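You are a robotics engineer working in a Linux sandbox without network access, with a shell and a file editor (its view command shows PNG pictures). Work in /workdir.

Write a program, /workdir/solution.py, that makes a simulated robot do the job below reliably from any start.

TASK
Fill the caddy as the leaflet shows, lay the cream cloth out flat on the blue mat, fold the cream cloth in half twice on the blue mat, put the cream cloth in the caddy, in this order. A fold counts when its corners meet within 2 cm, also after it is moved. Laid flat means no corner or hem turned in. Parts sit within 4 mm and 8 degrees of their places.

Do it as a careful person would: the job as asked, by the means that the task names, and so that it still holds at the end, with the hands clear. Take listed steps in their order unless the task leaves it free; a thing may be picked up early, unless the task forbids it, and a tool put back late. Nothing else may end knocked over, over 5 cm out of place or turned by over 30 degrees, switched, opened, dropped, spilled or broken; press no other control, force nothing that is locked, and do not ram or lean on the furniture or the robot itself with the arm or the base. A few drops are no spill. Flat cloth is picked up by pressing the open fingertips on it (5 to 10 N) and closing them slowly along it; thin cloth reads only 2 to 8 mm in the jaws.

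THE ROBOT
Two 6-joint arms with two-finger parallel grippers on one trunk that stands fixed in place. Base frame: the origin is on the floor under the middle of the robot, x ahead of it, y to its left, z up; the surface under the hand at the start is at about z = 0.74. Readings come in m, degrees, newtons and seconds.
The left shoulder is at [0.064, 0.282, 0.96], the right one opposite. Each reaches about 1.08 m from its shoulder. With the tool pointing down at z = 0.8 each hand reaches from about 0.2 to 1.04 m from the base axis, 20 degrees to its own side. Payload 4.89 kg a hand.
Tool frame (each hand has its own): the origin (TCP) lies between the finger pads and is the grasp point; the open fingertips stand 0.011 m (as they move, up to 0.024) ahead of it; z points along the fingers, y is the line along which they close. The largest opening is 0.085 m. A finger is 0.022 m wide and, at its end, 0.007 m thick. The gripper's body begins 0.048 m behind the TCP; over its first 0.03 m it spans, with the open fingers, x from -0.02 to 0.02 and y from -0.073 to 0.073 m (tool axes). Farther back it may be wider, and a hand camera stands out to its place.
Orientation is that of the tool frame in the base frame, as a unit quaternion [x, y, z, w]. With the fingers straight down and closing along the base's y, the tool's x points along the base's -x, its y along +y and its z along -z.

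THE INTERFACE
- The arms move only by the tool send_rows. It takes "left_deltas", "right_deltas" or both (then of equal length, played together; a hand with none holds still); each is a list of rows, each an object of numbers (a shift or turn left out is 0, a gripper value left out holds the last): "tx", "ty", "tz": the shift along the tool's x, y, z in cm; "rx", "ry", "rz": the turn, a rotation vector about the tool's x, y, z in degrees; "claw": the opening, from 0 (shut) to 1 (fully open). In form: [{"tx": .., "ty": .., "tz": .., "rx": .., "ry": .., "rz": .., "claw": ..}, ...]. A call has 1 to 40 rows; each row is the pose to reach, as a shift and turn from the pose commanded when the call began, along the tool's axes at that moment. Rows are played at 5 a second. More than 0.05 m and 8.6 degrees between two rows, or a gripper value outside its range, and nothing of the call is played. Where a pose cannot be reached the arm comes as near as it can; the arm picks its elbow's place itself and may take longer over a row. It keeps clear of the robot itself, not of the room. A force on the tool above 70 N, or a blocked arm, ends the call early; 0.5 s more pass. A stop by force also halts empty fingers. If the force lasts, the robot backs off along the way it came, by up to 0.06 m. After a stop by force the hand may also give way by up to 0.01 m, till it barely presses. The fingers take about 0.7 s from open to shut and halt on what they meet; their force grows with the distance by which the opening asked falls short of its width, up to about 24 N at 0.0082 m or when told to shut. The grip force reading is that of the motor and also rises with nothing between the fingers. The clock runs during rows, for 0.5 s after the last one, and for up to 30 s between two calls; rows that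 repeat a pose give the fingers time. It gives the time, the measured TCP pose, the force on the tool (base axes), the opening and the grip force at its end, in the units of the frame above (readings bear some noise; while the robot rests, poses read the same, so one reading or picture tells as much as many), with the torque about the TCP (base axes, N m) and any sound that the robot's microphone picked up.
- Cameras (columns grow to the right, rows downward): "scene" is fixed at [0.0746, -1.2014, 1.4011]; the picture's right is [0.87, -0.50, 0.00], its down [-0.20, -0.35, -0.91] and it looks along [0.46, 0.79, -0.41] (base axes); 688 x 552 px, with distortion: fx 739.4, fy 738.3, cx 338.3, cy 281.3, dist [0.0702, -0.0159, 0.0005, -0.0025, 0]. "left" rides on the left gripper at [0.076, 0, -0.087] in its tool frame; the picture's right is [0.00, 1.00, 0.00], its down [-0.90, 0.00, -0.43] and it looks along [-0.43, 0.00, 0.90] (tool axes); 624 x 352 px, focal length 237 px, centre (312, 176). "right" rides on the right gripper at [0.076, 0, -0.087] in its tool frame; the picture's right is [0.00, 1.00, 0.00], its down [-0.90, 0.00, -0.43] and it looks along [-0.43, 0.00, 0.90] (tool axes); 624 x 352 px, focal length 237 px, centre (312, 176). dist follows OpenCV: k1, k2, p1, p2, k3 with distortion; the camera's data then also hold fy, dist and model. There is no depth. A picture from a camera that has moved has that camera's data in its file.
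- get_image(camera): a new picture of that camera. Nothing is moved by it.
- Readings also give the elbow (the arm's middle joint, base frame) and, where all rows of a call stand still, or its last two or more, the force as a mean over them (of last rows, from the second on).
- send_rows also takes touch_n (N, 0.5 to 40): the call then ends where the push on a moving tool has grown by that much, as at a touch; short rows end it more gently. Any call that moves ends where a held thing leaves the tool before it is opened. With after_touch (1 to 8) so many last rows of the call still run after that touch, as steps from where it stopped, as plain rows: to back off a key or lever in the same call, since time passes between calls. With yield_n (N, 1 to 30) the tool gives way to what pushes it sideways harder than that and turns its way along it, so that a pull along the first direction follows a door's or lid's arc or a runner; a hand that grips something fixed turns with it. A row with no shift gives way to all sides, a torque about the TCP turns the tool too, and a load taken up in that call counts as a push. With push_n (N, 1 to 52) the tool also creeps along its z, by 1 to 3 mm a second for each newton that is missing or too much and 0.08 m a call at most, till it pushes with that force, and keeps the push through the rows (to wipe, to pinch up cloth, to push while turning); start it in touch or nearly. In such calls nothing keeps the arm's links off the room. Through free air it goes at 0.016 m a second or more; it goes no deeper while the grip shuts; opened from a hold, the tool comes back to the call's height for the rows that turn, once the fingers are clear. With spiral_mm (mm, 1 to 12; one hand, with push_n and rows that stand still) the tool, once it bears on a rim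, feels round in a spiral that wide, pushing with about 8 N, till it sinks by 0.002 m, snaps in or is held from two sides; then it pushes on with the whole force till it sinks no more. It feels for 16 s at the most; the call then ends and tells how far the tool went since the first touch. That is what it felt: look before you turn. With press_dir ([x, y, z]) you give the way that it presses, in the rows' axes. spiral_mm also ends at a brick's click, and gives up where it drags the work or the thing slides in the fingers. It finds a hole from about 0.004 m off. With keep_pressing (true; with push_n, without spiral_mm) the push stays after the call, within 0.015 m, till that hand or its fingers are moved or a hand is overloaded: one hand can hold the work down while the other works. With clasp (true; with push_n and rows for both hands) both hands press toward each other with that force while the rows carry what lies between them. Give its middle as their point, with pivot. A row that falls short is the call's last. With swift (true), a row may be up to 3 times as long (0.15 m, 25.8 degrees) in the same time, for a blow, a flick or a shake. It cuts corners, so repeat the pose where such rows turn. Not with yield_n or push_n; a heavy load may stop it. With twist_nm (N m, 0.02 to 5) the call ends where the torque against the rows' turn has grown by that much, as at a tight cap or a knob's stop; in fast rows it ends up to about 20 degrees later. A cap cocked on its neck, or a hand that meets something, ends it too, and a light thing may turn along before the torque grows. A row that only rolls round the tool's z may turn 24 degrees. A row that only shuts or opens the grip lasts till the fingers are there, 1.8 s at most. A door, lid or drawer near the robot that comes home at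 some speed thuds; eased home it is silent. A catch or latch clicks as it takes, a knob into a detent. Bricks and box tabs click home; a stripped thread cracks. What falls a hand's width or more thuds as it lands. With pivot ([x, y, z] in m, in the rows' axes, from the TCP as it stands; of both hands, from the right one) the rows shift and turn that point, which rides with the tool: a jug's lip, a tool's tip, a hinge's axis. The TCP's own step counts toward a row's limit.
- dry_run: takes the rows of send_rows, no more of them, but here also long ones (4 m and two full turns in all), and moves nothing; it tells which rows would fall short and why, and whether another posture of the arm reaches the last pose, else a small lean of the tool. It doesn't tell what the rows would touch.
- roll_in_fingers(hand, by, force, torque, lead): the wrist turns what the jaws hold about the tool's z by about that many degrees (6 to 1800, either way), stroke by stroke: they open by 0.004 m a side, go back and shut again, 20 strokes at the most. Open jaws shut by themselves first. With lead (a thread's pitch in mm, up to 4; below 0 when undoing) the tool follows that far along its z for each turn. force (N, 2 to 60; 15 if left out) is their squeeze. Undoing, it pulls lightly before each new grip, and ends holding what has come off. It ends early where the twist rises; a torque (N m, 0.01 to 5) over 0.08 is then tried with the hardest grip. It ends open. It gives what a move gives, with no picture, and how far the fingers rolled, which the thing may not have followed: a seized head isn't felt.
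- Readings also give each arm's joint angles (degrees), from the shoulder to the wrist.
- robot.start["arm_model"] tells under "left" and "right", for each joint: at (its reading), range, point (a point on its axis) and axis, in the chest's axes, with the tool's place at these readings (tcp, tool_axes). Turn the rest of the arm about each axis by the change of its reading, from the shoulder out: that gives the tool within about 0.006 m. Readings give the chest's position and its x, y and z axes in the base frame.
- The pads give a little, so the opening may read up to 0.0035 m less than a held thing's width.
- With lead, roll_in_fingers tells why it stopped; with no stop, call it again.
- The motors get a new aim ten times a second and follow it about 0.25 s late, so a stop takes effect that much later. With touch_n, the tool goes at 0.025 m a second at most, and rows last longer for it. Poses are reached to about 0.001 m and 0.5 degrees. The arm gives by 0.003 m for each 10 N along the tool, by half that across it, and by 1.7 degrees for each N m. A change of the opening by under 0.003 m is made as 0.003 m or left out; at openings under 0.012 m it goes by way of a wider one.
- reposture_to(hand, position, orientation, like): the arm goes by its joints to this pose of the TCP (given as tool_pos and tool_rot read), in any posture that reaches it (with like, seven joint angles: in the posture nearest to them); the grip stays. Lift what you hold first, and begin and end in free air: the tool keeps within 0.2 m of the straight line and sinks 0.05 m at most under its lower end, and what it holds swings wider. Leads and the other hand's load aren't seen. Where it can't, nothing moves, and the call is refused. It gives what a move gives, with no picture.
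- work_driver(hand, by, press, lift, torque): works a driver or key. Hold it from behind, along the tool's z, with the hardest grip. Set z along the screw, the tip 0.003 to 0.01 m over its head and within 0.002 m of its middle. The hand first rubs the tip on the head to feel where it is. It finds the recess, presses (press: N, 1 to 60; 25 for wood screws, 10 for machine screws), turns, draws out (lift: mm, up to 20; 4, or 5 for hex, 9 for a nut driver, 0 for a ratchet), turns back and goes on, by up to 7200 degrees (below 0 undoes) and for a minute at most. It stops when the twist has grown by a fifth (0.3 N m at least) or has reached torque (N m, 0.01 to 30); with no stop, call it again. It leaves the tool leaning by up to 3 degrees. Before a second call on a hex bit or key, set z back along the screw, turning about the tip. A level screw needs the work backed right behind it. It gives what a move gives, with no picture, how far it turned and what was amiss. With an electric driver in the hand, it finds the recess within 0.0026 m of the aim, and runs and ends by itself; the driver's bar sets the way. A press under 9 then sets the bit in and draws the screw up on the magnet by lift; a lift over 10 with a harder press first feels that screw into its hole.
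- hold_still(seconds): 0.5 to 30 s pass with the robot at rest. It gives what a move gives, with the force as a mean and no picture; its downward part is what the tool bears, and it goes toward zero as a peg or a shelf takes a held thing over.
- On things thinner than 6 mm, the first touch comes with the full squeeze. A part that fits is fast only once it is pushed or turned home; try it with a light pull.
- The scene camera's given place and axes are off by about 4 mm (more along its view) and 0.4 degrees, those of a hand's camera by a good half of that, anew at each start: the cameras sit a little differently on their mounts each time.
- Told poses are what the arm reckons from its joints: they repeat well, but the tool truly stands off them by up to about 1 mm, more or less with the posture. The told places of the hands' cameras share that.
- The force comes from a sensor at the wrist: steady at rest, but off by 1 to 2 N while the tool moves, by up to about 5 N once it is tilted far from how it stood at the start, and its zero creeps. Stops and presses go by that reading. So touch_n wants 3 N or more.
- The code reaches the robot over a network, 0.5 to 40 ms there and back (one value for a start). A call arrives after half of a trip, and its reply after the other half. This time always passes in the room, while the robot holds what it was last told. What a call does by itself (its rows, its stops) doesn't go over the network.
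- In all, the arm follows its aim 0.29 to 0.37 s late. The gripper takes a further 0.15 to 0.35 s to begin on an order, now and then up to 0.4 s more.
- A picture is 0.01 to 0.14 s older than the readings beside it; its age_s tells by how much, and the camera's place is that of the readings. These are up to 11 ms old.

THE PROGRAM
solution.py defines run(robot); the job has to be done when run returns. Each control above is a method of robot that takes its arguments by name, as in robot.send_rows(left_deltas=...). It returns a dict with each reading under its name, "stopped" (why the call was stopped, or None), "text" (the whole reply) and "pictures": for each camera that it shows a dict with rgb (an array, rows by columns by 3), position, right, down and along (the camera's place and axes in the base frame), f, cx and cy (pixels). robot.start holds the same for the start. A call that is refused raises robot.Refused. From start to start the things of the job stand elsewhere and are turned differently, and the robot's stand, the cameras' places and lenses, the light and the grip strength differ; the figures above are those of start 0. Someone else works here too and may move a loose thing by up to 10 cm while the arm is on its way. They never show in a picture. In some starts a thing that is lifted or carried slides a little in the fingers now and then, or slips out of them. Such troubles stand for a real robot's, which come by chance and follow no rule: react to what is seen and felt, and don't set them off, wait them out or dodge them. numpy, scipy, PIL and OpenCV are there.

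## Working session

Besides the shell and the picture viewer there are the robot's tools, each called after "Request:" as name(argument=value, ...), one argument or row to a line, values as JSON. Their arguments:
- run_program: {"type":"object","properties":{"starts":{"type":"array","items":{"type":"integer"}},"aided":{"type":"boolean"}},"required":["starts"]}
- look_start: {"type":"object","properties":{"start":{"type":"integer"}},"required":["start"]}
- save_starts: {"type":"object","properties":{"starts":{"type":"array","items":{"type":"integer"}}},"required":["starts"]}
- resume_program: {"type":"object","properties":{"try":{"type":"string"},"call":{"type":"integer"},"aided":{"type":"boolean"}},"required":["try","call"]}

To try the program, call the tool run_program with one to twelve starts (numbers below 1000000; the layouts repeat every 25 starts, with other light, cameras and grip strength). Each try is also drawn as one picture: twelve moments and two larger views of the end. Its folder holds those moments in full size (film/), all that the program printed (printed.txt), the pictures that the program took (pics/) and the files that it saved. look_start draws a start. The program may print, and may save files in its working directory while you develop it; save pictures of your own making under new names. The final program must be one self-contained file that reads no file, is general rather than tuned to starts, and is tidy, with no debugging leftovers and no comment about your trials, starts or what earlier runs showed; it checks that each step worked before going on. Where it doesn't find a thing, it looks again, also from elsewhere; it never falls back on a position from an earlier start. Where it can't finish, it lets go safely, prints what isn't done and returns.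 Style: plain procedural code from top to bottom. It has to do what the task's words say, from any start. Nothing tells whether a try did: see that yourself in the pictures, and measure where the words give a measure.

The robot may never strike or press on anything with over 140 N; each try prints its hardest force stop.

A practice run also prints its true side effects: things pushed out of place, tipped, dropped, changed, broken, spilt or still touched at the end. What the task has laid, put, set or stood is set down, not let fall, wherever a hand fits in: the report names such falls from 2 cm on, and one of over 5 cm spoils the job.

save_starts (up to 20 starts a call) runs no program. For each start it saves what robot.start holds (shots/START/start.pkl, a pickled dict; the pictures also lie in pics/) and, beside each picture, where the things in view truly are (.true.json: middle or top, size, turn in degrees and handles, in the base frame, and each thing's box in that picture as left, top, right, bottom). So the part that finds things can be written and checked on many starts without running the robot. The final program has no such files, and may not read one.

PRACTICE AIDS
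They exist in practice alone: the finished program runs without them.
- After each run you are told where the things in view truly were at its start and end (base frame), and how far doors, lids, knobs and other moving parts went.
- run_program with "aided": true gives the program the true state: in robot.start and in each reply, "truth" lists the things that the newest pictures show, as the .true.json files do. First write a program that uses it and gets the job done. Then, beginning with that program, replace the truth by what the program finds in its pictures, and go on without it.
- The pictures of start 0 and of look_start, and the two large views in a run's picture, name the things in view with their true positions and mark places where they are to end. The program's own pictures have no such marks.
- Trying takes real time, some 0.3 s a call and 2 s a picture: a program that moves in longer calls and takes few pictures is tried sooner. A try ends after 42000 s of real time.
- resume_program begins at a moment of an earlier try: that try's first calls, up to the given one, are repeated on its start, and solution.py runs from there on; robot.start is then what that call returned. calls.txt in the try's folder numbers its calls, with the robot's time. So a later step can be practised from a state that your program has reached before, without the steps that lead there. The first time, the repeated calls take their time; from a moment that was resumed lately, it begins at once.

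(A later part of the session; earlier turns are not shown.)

View /workdir/view/a.png

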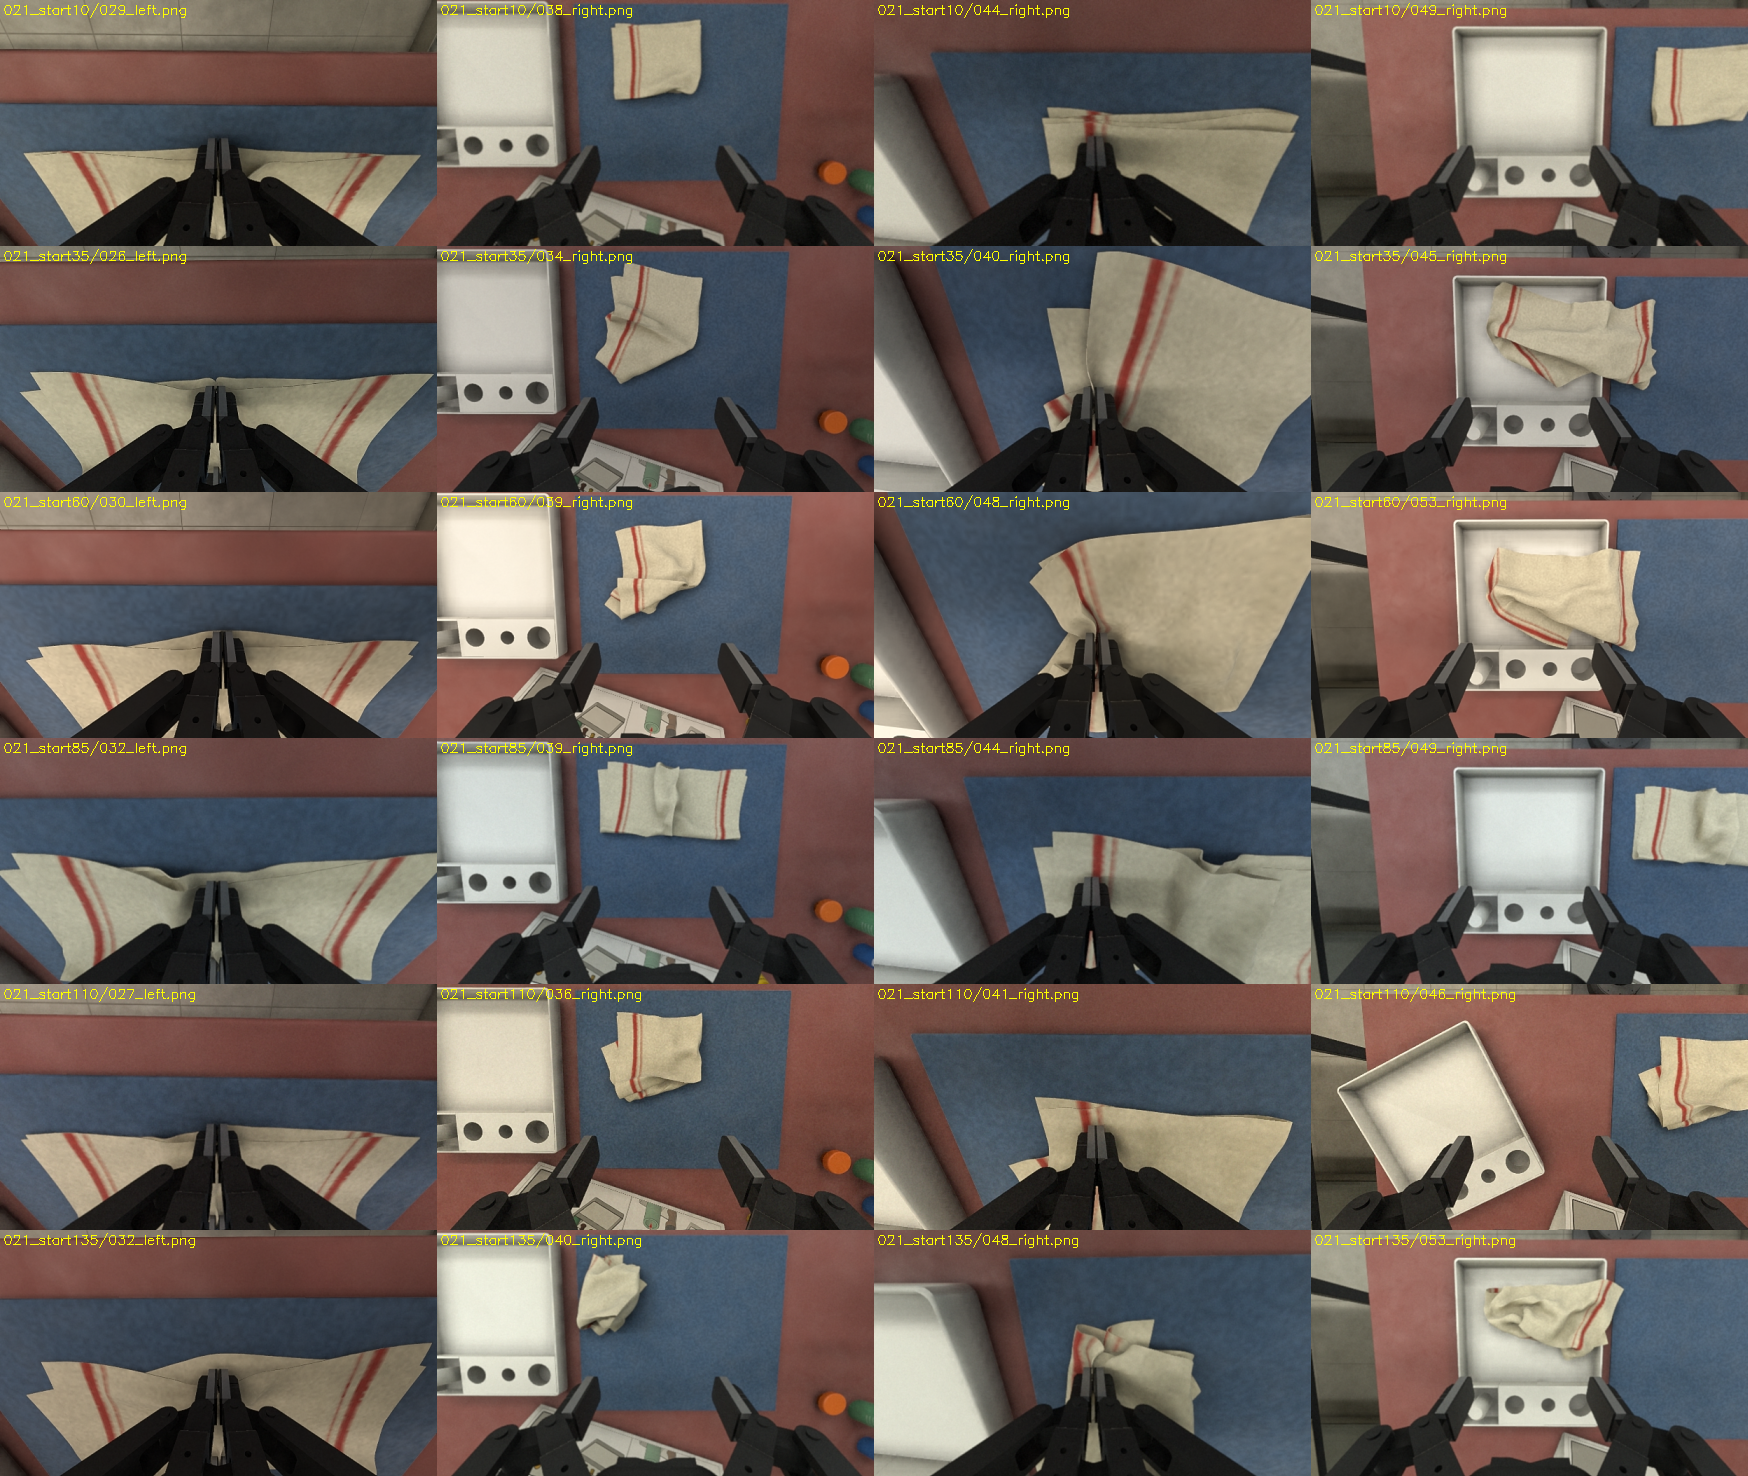

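```bash
cd /workdir; ls dev runs | head -120; cat dev/base.py
```

```text
dev:
base.py
crop.py
e1.py
e10.py
e11.py
e12.py
e13.py
e14.py
e15.py
e16.py
e17.py
e18.py
e2.py
e3.py
e4.py
e5.py
e6.py
e7.py
e8.py
e9.py
last.sh
mk.sh
sheet.py
vs.py

runs:
003_start0
004_start10
005_start10
006_start10
007_start10
007_start35
007_start60
007_start85
008_start10
009_start10
009_start35
009_start60
009_start85
010_start10
010_start110
010_start135
010_start35
010_start60
010_start85
011_start10
011_start110
011_start135
011_start35
011_start60
011_start85
012_start10
012_start12
012_start19
012_start6
012_start7
013_start10
013_start110
013_start135
013_start35
013_start60
013_start85
014_start135
015_start135
016_start135
017_start135
018_start135
019_start135
020_start135
021_start10
021_start110
021_start135
021_start35
021_start60
021_start85
import time
import numpy as np
import cv2
from scipy.spatial.transform import Rotation as Rot

S = {}

def print(*a):
    with open('log.txt', 'a') as f:
        f.write(' '.join(map(str, a)) + '\n')

def begin(robot):
    S['robot'] = robot
    S['now'] = robot.start
    S['t0'] = time.time()

def down(yaw=0.0, lean=0.0, roll=0.0):
    return (Rot.from_euler('z', yaw, degrees=True) * Rot.from_euler('y', -lean, degrees=True) * Rot.from_euler('x', roll, degrees=True) * Rot.from_quat([0, 1, 0, 0]))

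def pose(hand):
    return np.array(S['now'][hand + '_tool_pos'], float), Rot.from_quat(S['now'][hand + '_tool_rot'])

def say(tag=''):
    r = S['now']
    print(f"[{time.time()-S['t0']:.0f}s sim {r['time']:.1f}] {tag} stop={r['stopped']}")
    print('    ', *[f"{h[0]} {r[h + '_tool_pos']} F{r[h + '_contact_force']} w{r[h + '_gripper_width']} g{r[h + '_finger_force']} |" for h in ('left', 'right')])

def play(paths, **opt):
    n = max(len(p) for p in paths.values())
    for k in range(0, n, 40):
        args = {}
        for hand, path in paths.items():
            p0, R0 = pose(hand) if k == 0 else path[min(k - 1, len(path) - 1)][:2]
            rows = []
            for i in range(k, min(k + 40, n)):
                p, R, c = path[min(i, len(path) - 1)]
                t = R0.inv().apply(p - p0) * 100
                r = (R0.inv() * R).as_rotvec(degrees=True)
                row = dict(zip(('tx', 'ty', 'tz', 'rx', 'ry', 'rz'), map(float, (*t, *r))))
                if c is not None:
                    row['claw'] = float(np.clip(c / 0.085, 0, 1))
                rows.append(row)
            args[hand + '_deltas'] = rows
        S['now'] = S['robot'].send_rows(**args, **opt)
        if S['now']['stopped']:
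            break
    return S['now']

def go(step=0.045, opt={}, **goals):
    """goals: hand=[(p,R,opening),...] same number of waypoints"""
    goals = {h: (g if isinstance(g, list) else [g]) for h, g in goals.items()}
    cur = {h: pose(h) for h in goals}
    paths = {h: [] for h in goals}
    for k in range(max(len(g) for g in goals.values())):
        n = 1
        W = {}
        for h, g in goals.items():
            w = list(g[min(k, len(g) - 1)]) + [None] * 2
            p = cur[h][0] if w[0] is None else np.array(w[0], float)
            R = cur[h][1] if w[1] is None else w[1]
            W[h] = p, R, w[2]
            n = max(n, int(np.ceil(np.linalg.norm(p - cur[h][0]) / step)), int(np.ceil(np.degrees((cur[h][1].inv() * R).magnitude()) / 8)))
        for h, (p, R, c) in W.items():
            rv = (cur[h][1].inv() * R).as_rotvec()
            for i in range(1, n + 1):
                paths[h].append((cur[h][0] + (p - cur[h][0]) * i / n, cur[h][1] * Rot.from_rotvec(rv * i / n), c))
            cur[h] = p, R
    return play(paths, **opt)

def snap(cam):
    r = S['robot'].get_image(camera=cam)
    S['img'] = r
    return r['pictures'][cam]

def truth(name, r=None):
    r = r or S.get('img') or S['now']
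    return [t for t in r.get('truth', []) if t['name'] == name]

def cloth(tag=''):
    t = truth('cream cloth', S['now'])
    if t:
        print('   CLOTH', tag, t[0]['own_corners'], t[0]['lies_open'], t[0]['top_z'])
        return np.array(t[0]['own_corners'])

def pinch(spots, opening=0.04, push=7, rows=8):
    """spots: hand -> (xy, R)"""
    go(**{h: [([*p[:2], 0.80], R, opening), ([*p[:2], 0.775], R, opening)] for h, (p, R) in spots.items()})
    say('above')
    for h, (p, R) in spots.items():
        go(**{h: ([*p[:2], 0.745], R, opening)}, step=0.005, opt=dict(touch_n=4))
        say('touch')
    play({h: [(*pose(h), opening)] * 2 + [(*pose(h), opening * (1 - (i + 1) / rows)) for i in range(rows)] + [(*pose(h), 0)] * 2 for h in spots}, push_n=push)
    say('closed')

def variant():
    import os
    return int(os.getcwd().split('start')[-1]) // 25

def pinch2(spots, push=7, rows=4):
    """spots: hand -> (xy, R, opening)"""
    go(**{h: [([*p[:2], 0.80], R, w), ([*p[:2], 0.773], R, w)] for h, (p, R, w) in spots.items()})
    play({h: [(*pose(h), w)] * 4 for h, (p, R, w) in spots.items()}, push_n=push)
    say('pressed')
    play({h: [(*pose(h), w)] * 1 + [(*pose(h), w * (1 - (i + 1) / rows)) for i in range(rows)] + [(*pose(h), 0)] * 2 for h, (p, R, w) in spots.items()}, push_n=push)
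    say('closed')

def lean_x(hand, a):
    return Rot.from_euler('y', -a, degrees=True) * down(90 if hand == 'right' else -90)

def tip(p, R, c=None):
    return (np.array(p, float) - R.apply([0, 0, 0.024]), R, c)

def seq(*L):
    return {h: [b[h] for b in L] for h in L[0]}

def overview(m, tag='end'):
    go(right=([m[0] + 0.06, m[1] - 0.05, 0.98], down(0, -20), 0.085), left=([m[0], m[1] + 0.3, 1.0], down(0, 0), 0.085))
    say(tag); C = cloth(); snap('right')
    return C

def pinch3(spots, floor, push=7, rows=3):
    """spots: hand -> (xy, R, opening)"""
    go(**{h: [tip([*p[:2], floor + 0.04], R, w), tip([*p[:2], floor + 0.004], R, w)] for h, (p, R, w) in spots.items()})
    play({h: [(*pose(h), w)] * 5 + [(*pose(h), w * (1 - (i + 1) / rows)) for i in range(rows)] + [(*pose(h), 0)] * 1 for h, (p, R, w) in spots.items()}, push_n=push)
    say('closed')


def pinch4(spots, floor, push=7, rows=6, shift=None):
    """spots: hand -> (xy, R, opening)"""
    go(**{h: [tip([*p[:2], floor + 0.04], R, w), tip([*p[:2], floor + 0.003], R, w)] for h, (p, R, w) in spots.items()})
    P = {}
    for h, (p, R, w) in spots.items():
        q, R = pose(h)
        s = np.zeros(3) if not shift else shift[h]
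        P[h] = [(q, R, w)] * 5 + [(q + s * (i + 1) / rows + R.apply([0.0004 * (i % 2 == 0), 0, 0]), R, w * (1 - (i + 1) / rows)) for i in range(rows)] + [(q + s, R, 0)] * 3
    play(P, push_n=push)
    say('closed')
    print([l for l in S['now']['text'].split('\n') if not l.startswith(('left_', 'right_', 'chest', 'left j', 'right j'))])


def drag(spots, floor=0.745, push=4, step=0.008, lift=0.03):
    """spots: hand -> (xy, R, [delta xy,...])"""
    go(**{h: [tip([*p[:2], floor + 0.035], R, 0), tip([*p[:2], floor + 0.003], R, 0)] for h, (p, R, D) in spots.items()})
    P = {h: [(*pose(h), 0)] * 4 for h in spots}
    for k in range(len(list(spots.values())[0][2])):
        n = int(np.ceil(max(np.linalg.norm(D[k]) for p, R, D in spots.values()) / step))
        for h, (p, R, D) in spots.items():
            q = P[h][-1][0]
            P[h] += [(q + np.array([*D[k], 0]) * (i + 1) / n, P[h][0][1], 0) for i in range(n)]
    play(P, push_n=push)
    say('dragged')
    go(**{h: (pose(h)[0] + [0, 0, lift], None) for h in spots})

def unit(v):
    v = np.array(v, float)
    return v / np.linalg.norm(v)

def rot2(a):
    a = np.radians(a)
    return np.array([[np.cos(a), -np.sin(a)], [np.sin(a), np.cos(a)]])

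def slide(hand, p, yaw, q, yaw2, floor=0.745, push=6, step=0.012, w=0.07):
    go(**{hand: [tip([*p[:2], floor + 0.05], down(yaw), w), tip([*p[:2], floor + 0.008], down(yaw), w)]})
    z = pose(hand)[0][2]
    n = int(np.ceil(np.linalg.norm(np.subtract(q[:2], p[:2])) / step))
    P = [(*pose(hand), w)] * 4 + [(np.array([*(np.array(p[:2]) + np.subtract(q[:2], p[:2]) * (i + 1) / n), z]), down(yaw + (yaw2 - yaw) * (i + 1) / n), w) for i in range(n)]
    play({hand: P}, push_n=push)
    say('slid')
    go(**{hand: (pose(hand)[0] + [0, 0, 0.04], None)})

def cpose(C):
    c = C[:, :2].mean(0)
    e = unit(C[3][:2] - C[2][:2])
    return e, np.array([e[1], -e[0]]), np.degrees(np.arctan2(-e[0], e[1]))

def ahead(w):
    return 0.024 - 0.013 * (w / 0.085) ** 2.6

def tipw(p, R, w):
    return (np.array(p, float) - R.apply([0, 0, ahead(w)]), R, w)

def press(spots, floor, push):
    """spots: hand -> (xy, R, w)"""
    go(**{h: [tipw([*p[:2], floor + 0.04], R, w), tipw([*p[:2], floor + 0.003], R, w)] for h, (p, R, w) in spots.items()})
    for _ in range(4):
        play({h: [(*pose(h), w)] * 3 for h, (p, R, w) in spots.items()}, push_n=push, **pdir(spots))
        if all(S['now'][h + '_contact_force'][2] > push * 0.5 for h in spots):
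            break

def pdir(spots):
    h = list(spots)[0]
    if abs(spots[h][1].apply([0, 0, 1])[2]) > 0.999:
        return {}
    return dict(press_dir=[float(x) for x in spots[h][1].inv().apply([0, 0, -1])])

def slide(hand, p, yaw, q, yaw2, floor=0.745, push=6, step=0.012, w=0.07):
    press({hand: (p, down(yaw), w)}, floor, push)
    z = pose(hand)[0][2]
    n = int(np.ceil(np.linalg.norm(np.subtract(q[:2], p[:2])) / step))
    P = [(np.array([*(np.array(p[:2]) + np.subtract(q[:2], p[:2]) * (i + 1) / n), z]), down(yaw + (yaw2 - yaw) * (i + 1) / n), w) for i in range(n)]
    play({hand: P}, push_n=push)
    say('slid')
    go(**{hand: (pose(hand)[0] + [0, 0, 0.04], None)})

def wg(tag):
    r = S['now']
    print('   ', tag, r['time'], *[f"{h[0]}: w{r[h + '_gripper_width']} g{r[h + '_finger_force']} z{r[h + '_tool_pos'][2]} Fz{r[h + '_contact_force'][2]}" for h in ('left', 'right')], r['stopped'] or '')

def pinch5(spots, floor, push=7, rows=1, again=True):
    press(spots, floor, push)
    P = {}
    for h, (p, R, w) in spots.items():
        q, R = pose(h)
        P[h] = [(q + R.apply([0.0004 * (i % 2 == 0), 0, 0]), R, w * (1 - (i + 1) / rows)) for i in range(rows)] + [(q, R, 0)] * 3
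    play(P, push_n=push, **pdir(spots))
    wg('closed')
    if again and min(S['now'][h + '_finger_force'] for h in spots) < 20:
        play({h: [(*pose(h), 0.013 if S['now'][h + '_finger_force'] < 20 else 0)] + [(*pose(h), 0)] * 3 for h in spots})
        wg('again')

def floor_xy(pic, uv, z):
    uv = np.atleast_2d(uv).astype(float)
    d = np.array(pic['along']) + np.outer((uv[:, 0] - pic['cx']) / pic['f'], pic['right']) + np.outer((uv[:, 1] - pic['cy']) / pic['f'], pic['down'])
    o = np.array(pic['position'])
    return (o + d * ((z - o[2]) / d[:, 2])[:, None])[:, :2]

def ortho(pic, c, half, z, res=0.001):
    """rows = +x, cols = +y"""
    xs = c[0] + np.arange(-half[0], half[0], res); ys = c[1] + np.arange(-half[1], half[1], res)
    X, Y = np.meshgrid(xs, ys, indexing='ij')
    d = np.stack([X, Y, np.full_like(X, z)], -1) - pic['position']
    k = pic['f'] / np.maximum(d @ pic['along'], 1e-3)
    return cv2.remap(pic['rgb'], (pic['cx'] + k * (d @ pic['right'])).astype(np.float32), (pic['cy'] + k * (d @ pic['down'])).astype(np.float32), cv2.INTER_LINEAR), xs, ys

def corners():
    return np.array(truth('cream cloth')[0]['own_corners'])

def near_edge(pic, c):
    im, xs, ys = ortho(pic, c, (0.04, 0.01), 0.745)
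    v = im.astype(float).mean(1); v = v[:, 0] - v[:, 2]
    return xs[np.argmax(v > (v[0] + v[-1]) / 2)]

def tilt(lean, roll=0, yaw=0):
    return Rot.from_euler('x', roll, degrees=True) * Rot.from_euler('y', -lean, degrees=True) * down(yaw)

def corner_tip(p, R, w):
    """p: where the lowest corner of the fingertip is to be"""
    x = R.apply([0.011, 0, 0])
    x = x * (-1 if x[2] > 0 else 1) * min(1, abs(x[2]) / 0.001)
    return tipw(np.array(p) - x, R, w)

def edge_push(hand, x, d, R, w=0.04, floor=0.746, push=8, gap=0.006, n=5):
    """x: point on the edge, d: inward direction"""
    p = np.array(x[:2]) + np.array(d) * (w / 2 - gap)
    go(**{hand: ([*p, 0.83], R, w)})
    press({hand: (p, R, w)}, floor, push)
    q = pose(hand)[0]; s = np.array([*d, 0]) * w / 2
    play({hand: [(q + s * (i + 1) / n, R, w * (1 - (i + 1) / n)) for i in range(n)] + [(q + s, R, 0)] * 4}, push_n=push)
    wg('edge pushed')
    if S['now'][hand + '_finger_force'] < 20:
        play({hand: [(*pose(hand), 0.013)] + [(*pose(hand), 0)] * 3})
        wg('again')

def outline(pic, c, half=(0.2, 0.24)):
    im, xs, ys = ortho(pic, c, half, 0.746)
    v = im.astype(int)
    mask = ((v[..., 0] - v[..., 2] > 0) & (v[..., 0] > 90)).astype(np.uint8)
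    return mask, xs, ys

def spread(C):
    return int(1000 * max(np.linalg.norm(a - b) for a in C for b in C))

def report(tag):
    t = truth('cream cloth', S['now']) or truth('cream cloth')
    C = np.array(t[0]['own_corners'])
    print('  ', tag, np.round(C.mean(0), 3), np.round((C - C.mean(0)) * 1000).astype(int).tolist(), 'spread', spread(C), 'open', t[0]['lies_open'], 'top', t[0]['top_z'])
    return C

def text():
    print([l for l in S['now']['text'].split('\n') if not l.startswith(('left_', 'right_', 'chest', 'left j', 'right j', 'time'))])

def edge_push2(spots, w=0.036, floor=0.745, push=8, gap=0.006, n=5):
    """spots: hand -> (point on the edge, inward direction, R)"""
    P0 = {h: np.array([*(np.array(x[:2]) + np.array(d) * (w / 2 - gap)), floor]) for h, (x, d, R) in spots.items()}
    go(**{h: [corner_tip(P0[h] + [0, 0, 0.04], R, w), corner_tip(P0[h] + [0, 0, 0.003], R, w)] for h, (x, d, R) in spots.items()})
    for _ in range(5):
        play({h: [(*pose(h), w)] * 3 for h in spots}, push_n=push)
        if all(S['now'][h + '_contact_force'][2] > push * 0.5 for h in spots):
            break
    P = {}
    for h, (x, d, R) in spots.items():
        q = pose(h)[0]; s = np.array([*d, 0]) * w / 2
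        P[h] = [(q + s * (i + 1) / n, R, w * (1 - (i + 1) / n)) for i in range(n)] + [(q + s, R, 0)] * 4
    play(P, push_n=push)
    wg('edge pushed')
    if min(S['now'][h + '_finger_force'] for h in spots) < 20:
        play({h: [(*pose(h), 0.013 if S['now'][h + '_finger_force'] < 20 else 0)] + [(*pose(h), 0)] * 3 for h in spots})
        wg('again')

H = (('right', -1), ('left', 1))

def mat_mask(pic, m, z=0.746):
    im, xs, ys = ortho(pic, m, (0.175, 0.205), z)
    v = cv2.GaussianBlur(im.astype(np.float32), (0, 0), 0.7)
    d = (v[..., 0] - v[..., 2]) / (v[..., 0] + v[..., 2] + 1)
    mask = ((d > -0.04) & (v.max(-1) > 70)).astype(np.uint8)
    n, lab, st, _ = cv2.connectedComponentsWithStats(mask)
    k = 1 + np.argmax(st[1:, 4])
    i, j = np.nonzero(lab == k)
    return xs[i], ys[j]

def squeeze(hands):
    for _ in range(2):
        if min(S['now'][h + '_finger_force'] for h in hands) < 20:
            play({h: [(*pose(h), 0.013 if S['now'][h + '_finger_force'] < 20 else 0)] + [(*pose(h), 0)] * 3 for h in hands})
            wg('again')

def bear(hands, w, push):
    for _ in range(5):
        play({h: [(*pose(h), w)] * 3 for h in hands}, push_n=push)
        if all(S['now'][h + '_contact_force'][2] > push * 0.6 for h in hands):
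            break

def to_strip(robot, xs=-0.07):
    C = cloth()
    m = np.array(truth('blue mat', robot.start)[0]['top'])
    e, n, yaw = cpose(C)
    p = (C[2][:2] + C[3][:2]) / 2 - 0.025 * n
    go(left=([*p, 0.92], down(yaw)), right=([0.5, m[1] - 0.15, 0.98], down(0)))
    slide('left', p, yaw, [m[0] + 0.08, p[1] + 0.035], 0, floor=0.741)
    C = cloth()
    a, b = (C[1][:2] + C[2][:2]) / 2, (C[0][:2] + C[3][:2]) / 2
    e = unit(b - a); yaw = np.degrees(np.arctan2(-e[0], e[1]))
    ib, w = 0.018, 0.034
    a, b = a + ib * e, b - ib * e
    Ra, Rb = down(yaw + 90), down(yaw - 90)
    go(right=([*a, 0.86], Ra), left=([*b, 0.86], Rb))
    pinch5(dict(right=(a, Ra, w), left=(b, Rb, w)), 0.741, 7, 1)
    d = np.linalg.norm(a - b) / 2
    def both(x, z, c=0, y=m[1], lean=0): return {h: tip([x, y + s * d, z], lean_x(h, lean), c) for h, s in H}
    L = 0.141 - w / 2
    x0 = m[0] + xs - 0.02
    go(**seq(dict(right=tip([*a, 0.76 + L], Ra, 0), left=tip([*b, 0.76 + L], Rb, 0)), both(x0 - 0.03, 0.76 + L)), step=0.03)
    x = x0 + L + 0.02
    go(**seq(both(x0 - 0.01, 0.745 + L), both(x0 + L - 0.03, 0.79, lean=-15), both(x, 0.756, lean=-30)), step=0.015)
    go(**seq(*[both(x, 0.756, 0.015, lean=-30)] * 2, both(x + 0.03, 0.78, 0.015, lean=-30), both(x + 0.03, 0.82, 0.015, lean=-20)), step=0.015)
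    C = overview(m, 'fold1')
    return m, C
```

```bash
cd /workdir; cat dev/e18.py; cat runs/021_start10/calls.txt | cut -c1-150; cat runs/021_start10/log.txt | cut -c1-250
```

```text
def run(robot):
    begin(robot)
    v = variant()
    m, C = to_strip(robot, -0.14)
    X, Y = mat_mask(S['img']['pictures']['right'], m)
    yc = C[:, 1].mean()
    k = np.abs(Y - yc) < 0.02
    xn, xf = np.percentile(X[k], 0.5), np.percentile(X[k], 99.5)
    print('edges', xn, xf, yc, (np.percentile(Y, 0.3) + np.percentile(Y, 99.7)) / 2)
    A, B, c0, push, second, gx = [(0, -22, -0.007, 7, 0, 0.03), (6, -16, 0.003, 7, 0, 0.05), (0, -22, 0.003, 7, 0, 0.07), (6, -16, 0.003, 7, 0.015, 0.04), (3, -19, 0.002, 10, 0, 0.02), (0, -22, -0.007, 7, 0.02, 0.04)][v]
    w = 0.034
    sp = dict(left=tilt(A), right=tilt(B))
    P = dict(left=np.array([xn + c0 + (0.011 if A == 0 else 0), yc, 0.745]), right=np.array([xf - 0.008, yc, 0.746]))
    go(right=corner_tip(P['right'] + [0.03, 0, 0.08], sp['right'], w), left=corner_tip(P['left'] + [-0.03, 0.15, 0.1], sp['left'], w))
    go(**{h: [corner_tip(P[h] + [0, 0, 0.04], sp[h], w), corner_tip(P[h] + [0, 0, 0.003], sp[h], w)] for h in sp})
    bear(sp, w, push); snap('left')
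    play({h: [(*pose(h), 0)] * 5 for h in sp}, push_n=push)
    wg('closed'); squeeze(sp)
    if second:
        q, R = pose('left')
        go(left=[(q + [0, 0, 0.004], R, 0.016)] * 2 + [(q + [second, 0, 0.004], R, 0.016), (q + [second, 0, 0.002], R, 0.016)] + [(q + [second, 0, 0.002], R, 0)] * 3, step=0.007)
        wg('second'); text(); squeeze(sp)
    snap('left')
    print(np.round((corners() - C)[:, :2] * 1000).tolist())
    L = 0.17 - w / 2
    T = {h: pose(h)[0] + pose(h)[1].apply([0, 0, 0.024]) for h in sp}
    def both(y, z, c=0, roll=0): return {h: tip([T[h][0], y, z], Rot.from_euler('x', roll, degrees=True) * sp[h], c) for h in sp}
    y0 = m[1] - 0.17
    go(**seq(both(yc, 0.765 + L), both(y0 - 0.02, 0.765 + L)), step=0.02)
    report('hang'); text()
    y = y0 + L + 0.04
    go(**seq(both(y0, 0.745 + L), both(y0 + L - 0.03, 0.79, 0, -10), both(y, 0.756, 0, -20)), step=0.012)
    report('laid'); text()
    go(**seq(*[both(y, 0.756, 0.02, -20)] * 2, both(y + 0.02, 0.785, 0.02, -20), both(y + 0.02, 0.84, 0.02, -10)), step=0.015)
    go(left=([0.45, 0.2, 0.95], down(0)))
    overview(m, 'fold2'); report('fold2')
    X, Y = mat_mask(S['img']['pictures']['right'], m)
    x = np.percentile(X[Y < Y.min() + 0.04], 2) + gx
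    ye = np.percentile(Y[np.abs(X - x) < 0.012], 0.3)
    R = tilt(0, -5)
    w = 0.05
    p = np.array([x, ye + w / 2 - 0.006, 0.7465])
    go(right=[tipw(p + [0, 0, 0.05], R, w), tipw(p + [0, 0, 0.004], R, w)])
    bear(['right'], w, 8)
    q = pose('right')[0]; s = np.array([0, w / 2, 0]); n = 6
    play(dict(right=[(q + s * (i + 1) / n, R, w * (1 - (i + 1) / n)) for i in range(n)] + [(q + s, R, 0)] * 4), push_n=8)
    wg('edge'); squeeze(['right']); report('edge'); snap('right')
    T = pose('right')[0] - [0, 0, 0.024]
    b = m[:2] + [-0.052, -0.37]
    def one(y, z, c=0, roll=0, x=b[0] - 0.07 + gx): return tip([x, y, z], tilt(0, roll), c)
    go(right=[one(T[1] - 0.01, 0.77, x=T[0]), one(b[1] + 0.17, 0.81, 0, 10), one(b[1] + 0.10, 0.81, 0, 10), one(b[1] + 0.03, 0.79, 0, 10), one(b[1] - 0.02, 0.775, 0, 20), one(b[1] - 0.075, 0.758, 0, 25)], step=0.015)
    report('laid'); text()
    y = b[1] - 0.075
    go(right=[one(y, 0.758, 0.025, 25)] * 2 + [one(y - 0.015, 0.79, 0.025, 25), one(y - 0.015, 0.85, 0.025, 15)], step=0.015)
    go(right=([b[0] + 0.06, b[1], 0.96], down(0, -20), 0.085))
    report('end'); snap('right')
1 3.1 s send_rows
2 4.6 s send_rows
3 5.9 s send_rows
4 7.8 s send_rows
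5 8.7 s send_rows
6 11.7 s send_rows
7 13.7 s send_rows
8 15.0 s send_rows
9 21.3 s send_rows
10 24.4 s send_rows
11 29.1 s send_rows
12 33.2 s send_rows
13 35.5 s send_rows
14 38.8 s send_rows
15 38.8 s get_image
16 40.8 s send_rows
17 42.5 s send_rows
18 43.8 s send_rows
19 43.8 s get_image
20 50.3 s send_rows
21 53.2 s send_rows
22 53.2 s get_image
23 57.8 s send_rows
24 63.2 s send_rows
25 65.8 s send_rows
26 67.8 s send_rows
27 69.9 s send_rows
28 69.9 s get_image
29 72.2 s send_rows
30 73.5 s send_rows
31 76.2 s send_rows
32 79.3 s send_rows
33 79.4 s get_image
34 85.7 s send_rows
35 88.4 s send_rows
36 90.5 s send_rows
37 90.6 s get_image
   CLOTH  [[0.437, 0.417, 0.719], [0.464, 0.079, 0.741], [0.745, 0.101, 0.746], [0.709, 0.44, 0.741]] 1.0 0.746
[11s sim 7.8] slid stop=None
     l [0.7551, 0.3028, 0.7572] F[-1.2, -2.1, 5.7] w0.0708 g1.2 | r [0.5001, -0.2548, 0.9798] F[0.1, -0.3, 0.3] w0.0852 g0.0 |
   CLOTH  [[0.491, 0.47, 0.741], [0.504, 0.13, 0.741], [0.786, 0.132, 0.741], [0.773, 0.473, 0.741]] 1.0 0.742
    closed 21.3 l: w0.0024 g6.7 z0.7652 Fz6.3 r: w0.0024 g3.9 z0.7656 Fz8.6 
    again 24.4 l: w0.002 g31.9 z0.7653 Fz2.2 r: w0.002 g31.7 z0.7659 Fz0.8 
[95s sim 38.8] fold1 stop=None
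     l [0.6753, 0.1955, 0.9993] F[-0.8, -0.8, 0.1] w0.0852 g0.2 | r [0.7346, -0.1552, 0.9804] F[0.1, -0.1, 0.3] w0.0852 g0.1 |
   CLOTH  [[0.537, 0.072, 0.745], [0.535, -0.269, 0.745], [0.536, -0.276, 0.745], [0.542, 0.064, 0.745]] 0.53 0.757
edges 0.5250000000000001 0.6680000000000001 -0.10225000000000001 -0.10599999999999982
    closed 50.3 l: w0.002 g8.0 z0.7691 Fz7.7 r: w0.0016 g31.6 z0.7718 Fz7.0 
    again 53.2 l: w0.0016 g31.9 z0.7694 Fz0.7 r: w0.0016 g31.5 z0.7718 Fz7.4 
[[-1.0, -9.0], [4.0, 16.0], [2.0, 14.0], [-4.0, -12.0]]
   hang [ 0.54  -0.299  0.756] [[-7, 23, 0], [5, -16, 2], [2, -16, -2], [-2, 8, -1]] spread 40 open 0.09 top 0.929
[]
   laid [ 0.541 -0.238  0.746] [[-8, 3, -1], [4, -1, 2], [2, -4, 1], [2, 1, 0]] spread 13 open 0.26 top 0.769
[]
[194s sim 69.9] fold2 stop=None
     l [0.6754, 0.1954, 0.9996] F[-0.7, 0.0, 0.7] w0.0848 g0.0 | r [0.7344, -0.1554, 0.9801] F[-0.2, -0.3, 0.3] w0.0852 g0.1 |
   CLOTH  [[0.533, -0.234, 0.745], [0.545, -0.238, 0.748], [0.542, -0.241, 0.747], [0.543, -0.237, 0.746]] 0.27 0.771
   fold2 [ 0.541 -0.238  0.746] [[-8, 3, -1], [4, -1, 2], [1, -4, 1], [2, 1, 0]] spread 13 open 0.27 top 0.771
    edge 76.2 l: w0.0848 g0.1 z0.9998 Fz0.0 r: w0.0 g0.7 z0.7707 Fz6.8 
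    again 79.3 l: w0.0848 g0.1 z0.9997 Fz0.3 r: w0.0 g25.3 z0.7711 Fz2.1 
   edge [ 0.54  -0.236  0.747] [[-7, 2, -2], [4, -1, 1], [1, -2, 1], [3, -1, -1]] spread 11 open 0.27 top 0.766
   laid [ 0.541 -0.237  0.746] [[-8, 3, -1], [4, -1, 2], [0, -1, 1], [2, 0, 0]] spread 13 open 0.27 top 0.766
[]
   end [ 0.541 -0.237  0.746] [[-8, 3, -1], [4, -1, 2], [0, -1, 1], [2, 0, 0]] spread 13 open 0.27 top 0.766
```

```bash
cd /workdir; ls runs/021_start10 runs/021_start10/pics runs/021_start10/film; cat dev/mk.sh dev/last.sh dev/sheet.py dev/crop.py; python3 dev/sheet.py view/a.png 2 1.2 runs/021_start10/pics/*15_right.png runs/021_start10/pics/*28_right.png runs/021_start10/pics/*33_right.png runs/021_start10/pics/*22_left.png
```

```text
runs/021_start10:
calls.txt
film
film.png
log.txt
pics
printed.txt
solution.py

runs/021_start10/film:
00_0s.png
01_6s.png
02_12s.png
03_29s.png
04_36s.png
05_41s.png
06_50s.png
07_58s.png
08_63s.png
09_76s.png
10_86s.png
11_91s.png

runs/021_start10/pics:
000_left.json
000_left.png
000_right.json
000_right.png
000_scene.json
000_scene.png
020_right.json
020_right.png
025_left.json
025_left.png
029_left.json
029_left.png
038_right.json
038_right.png
044_right.json
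044_right.png
049_right.json
049_right.png
#!/bin/bash
cat /workdir/dev/base.py "$@" > /workdir/solution.py
#!/bin/bash
# last.sh n cols scale [pattern]
cd /workdir; d=$(ls -d runs/* | tail -1); cat $d/log.txt | cut -c1-180; python3 dev/sheet.py view/a.png $2 $3 $(ls $d/pics/*${4:-}.png | tail -$1)
import cv2, numpy as np, sys
def sheet(files, cols, out, scale=1.0):
    ims=[cv2.imread(f) for f in files]
    ims=[cv2.resize(i,None,fx=scale,fy=scale,interpolation=cv2.INTER_AREA if scale<1 else cv2.INTER_CUBIC) for i in ims]
    h=max(i.shape[0] for i in ims); w=max(i.shape[1] for i in ims)
    rows=(len(ims)+cols-1)//cols
    S=np.zeros((rows*h,cols*w,3),np.uint8)
    for k,i in enumerate(ims):
        cv2.putText(i,'/'.join(files[k].split('/')[-3:]).replace('pics/',''),(3,14),0,0.45,(0,255,255),1)
        S[k//cols*h:k//cols*h+i.shape[0],k%cols*w:k%cols*w+i.shape[1]]=i
    cv2.imwrite(out,S)
if __name__=='__main__':
    sheet(sys.argv[4:],int(sys.argv[2]),sys.argv[1],float(sys.argv[3]))
import cv2, numpy as np, sys
out,cols,scale,box=sys.argv[1],int(sys.argv[2]),float(sys.argv[3]),list(map(int,sys.argv[4].split(',')))
files=sys.argv[5:]
ims=[cv2.resize(cv2.imread(f)[box[1]:box[3],box[0]:box[2]],None,fx=scale,fy=scale,interpolation=cv2.INTER_CUBIC) for f in files]
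h,w=ims[0].shape[:2]; rows=(len(ims)+cols-1)//cols
S=np.zeros((rows*h,cols*w,3),np.uint8)
for k,i in enumerate(ims):
    cv2.putText(i,'/'.join(files[k].split('/')[-3:]).replace('pics/',''),(3,14),0,0.45,(0,255,255),1)
    S[k//cols*h:k//cols*h+h,k%cols*w:k%cols*w+w]=i
cv2.imwrite(out,S)[ WARN:0@0.007] global loadsave.cpp:275 findDecoder imread_('runs/021_start10/pics/*15_right.png'): can't open/read file: check file path/integrity
[ WARN:0@0.007] global loadsave.cpp:275 findDecoder imread_('runs/021_start10/pics/*28_right.png'): can't open/read file: check file path/integrity
[ WARN:0@0.007] global loadsave.cpp:275 findDecoder imread_('runs/021_start10/pics/*33_right.png'): can't open/read file: check file path/integrity
[ WARN:0@0.007] global loadsave.cpp:275 findDecoder imread_('runs/021_start10/pics/*22_left.png'): can't open/read file: check file path/integrity
Traceback (most recent call last):
  File "/workdir/dev/sheet.py", line 13, in <module>
    sheet(sys.argv[4:],int(sys.argv[2]),sys.argv[1],float(sys.argv[3]))
    ~~~~~^^^^^^^^^^^^^^^^^^^^^^^^^^^^^^^^^^^^^^^^^^^^^^^^^^^^^^^^^^^^^^
  File "/workdir/dev/sheet.py", line 4, in sheet
    ims=[cv2.resize(i,None,fx=scale,fy=scale,interpolation=cv2.INTER_AREA if scale<1 else cv2.INTER_CUBIC) for i in ims]
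         ~~~~~~~~~~^^^^^^^^^^^^^^^^^^^^^^^^^^^^^^^^^^^^^^^^^^^^^^^^^^^^^^^^^^^^^^^^^^^^^^^^^^^^^^^^^^^^^^^
cv2.error: OpenCV(4.12.0) /io/opencv/modules/imgproc/src/resize.cpp:4208: error: (-215:Assertion failed) !ssize.empty() in function 'resize'
```

```bash
cd /workdir; python3 dev/sheet.py view/a.png 2 1.3 runs/021_start10/pics/0{20_right,25_left,29_left,38_right,44_right,49_right}.png
```

```text
(no output)
```

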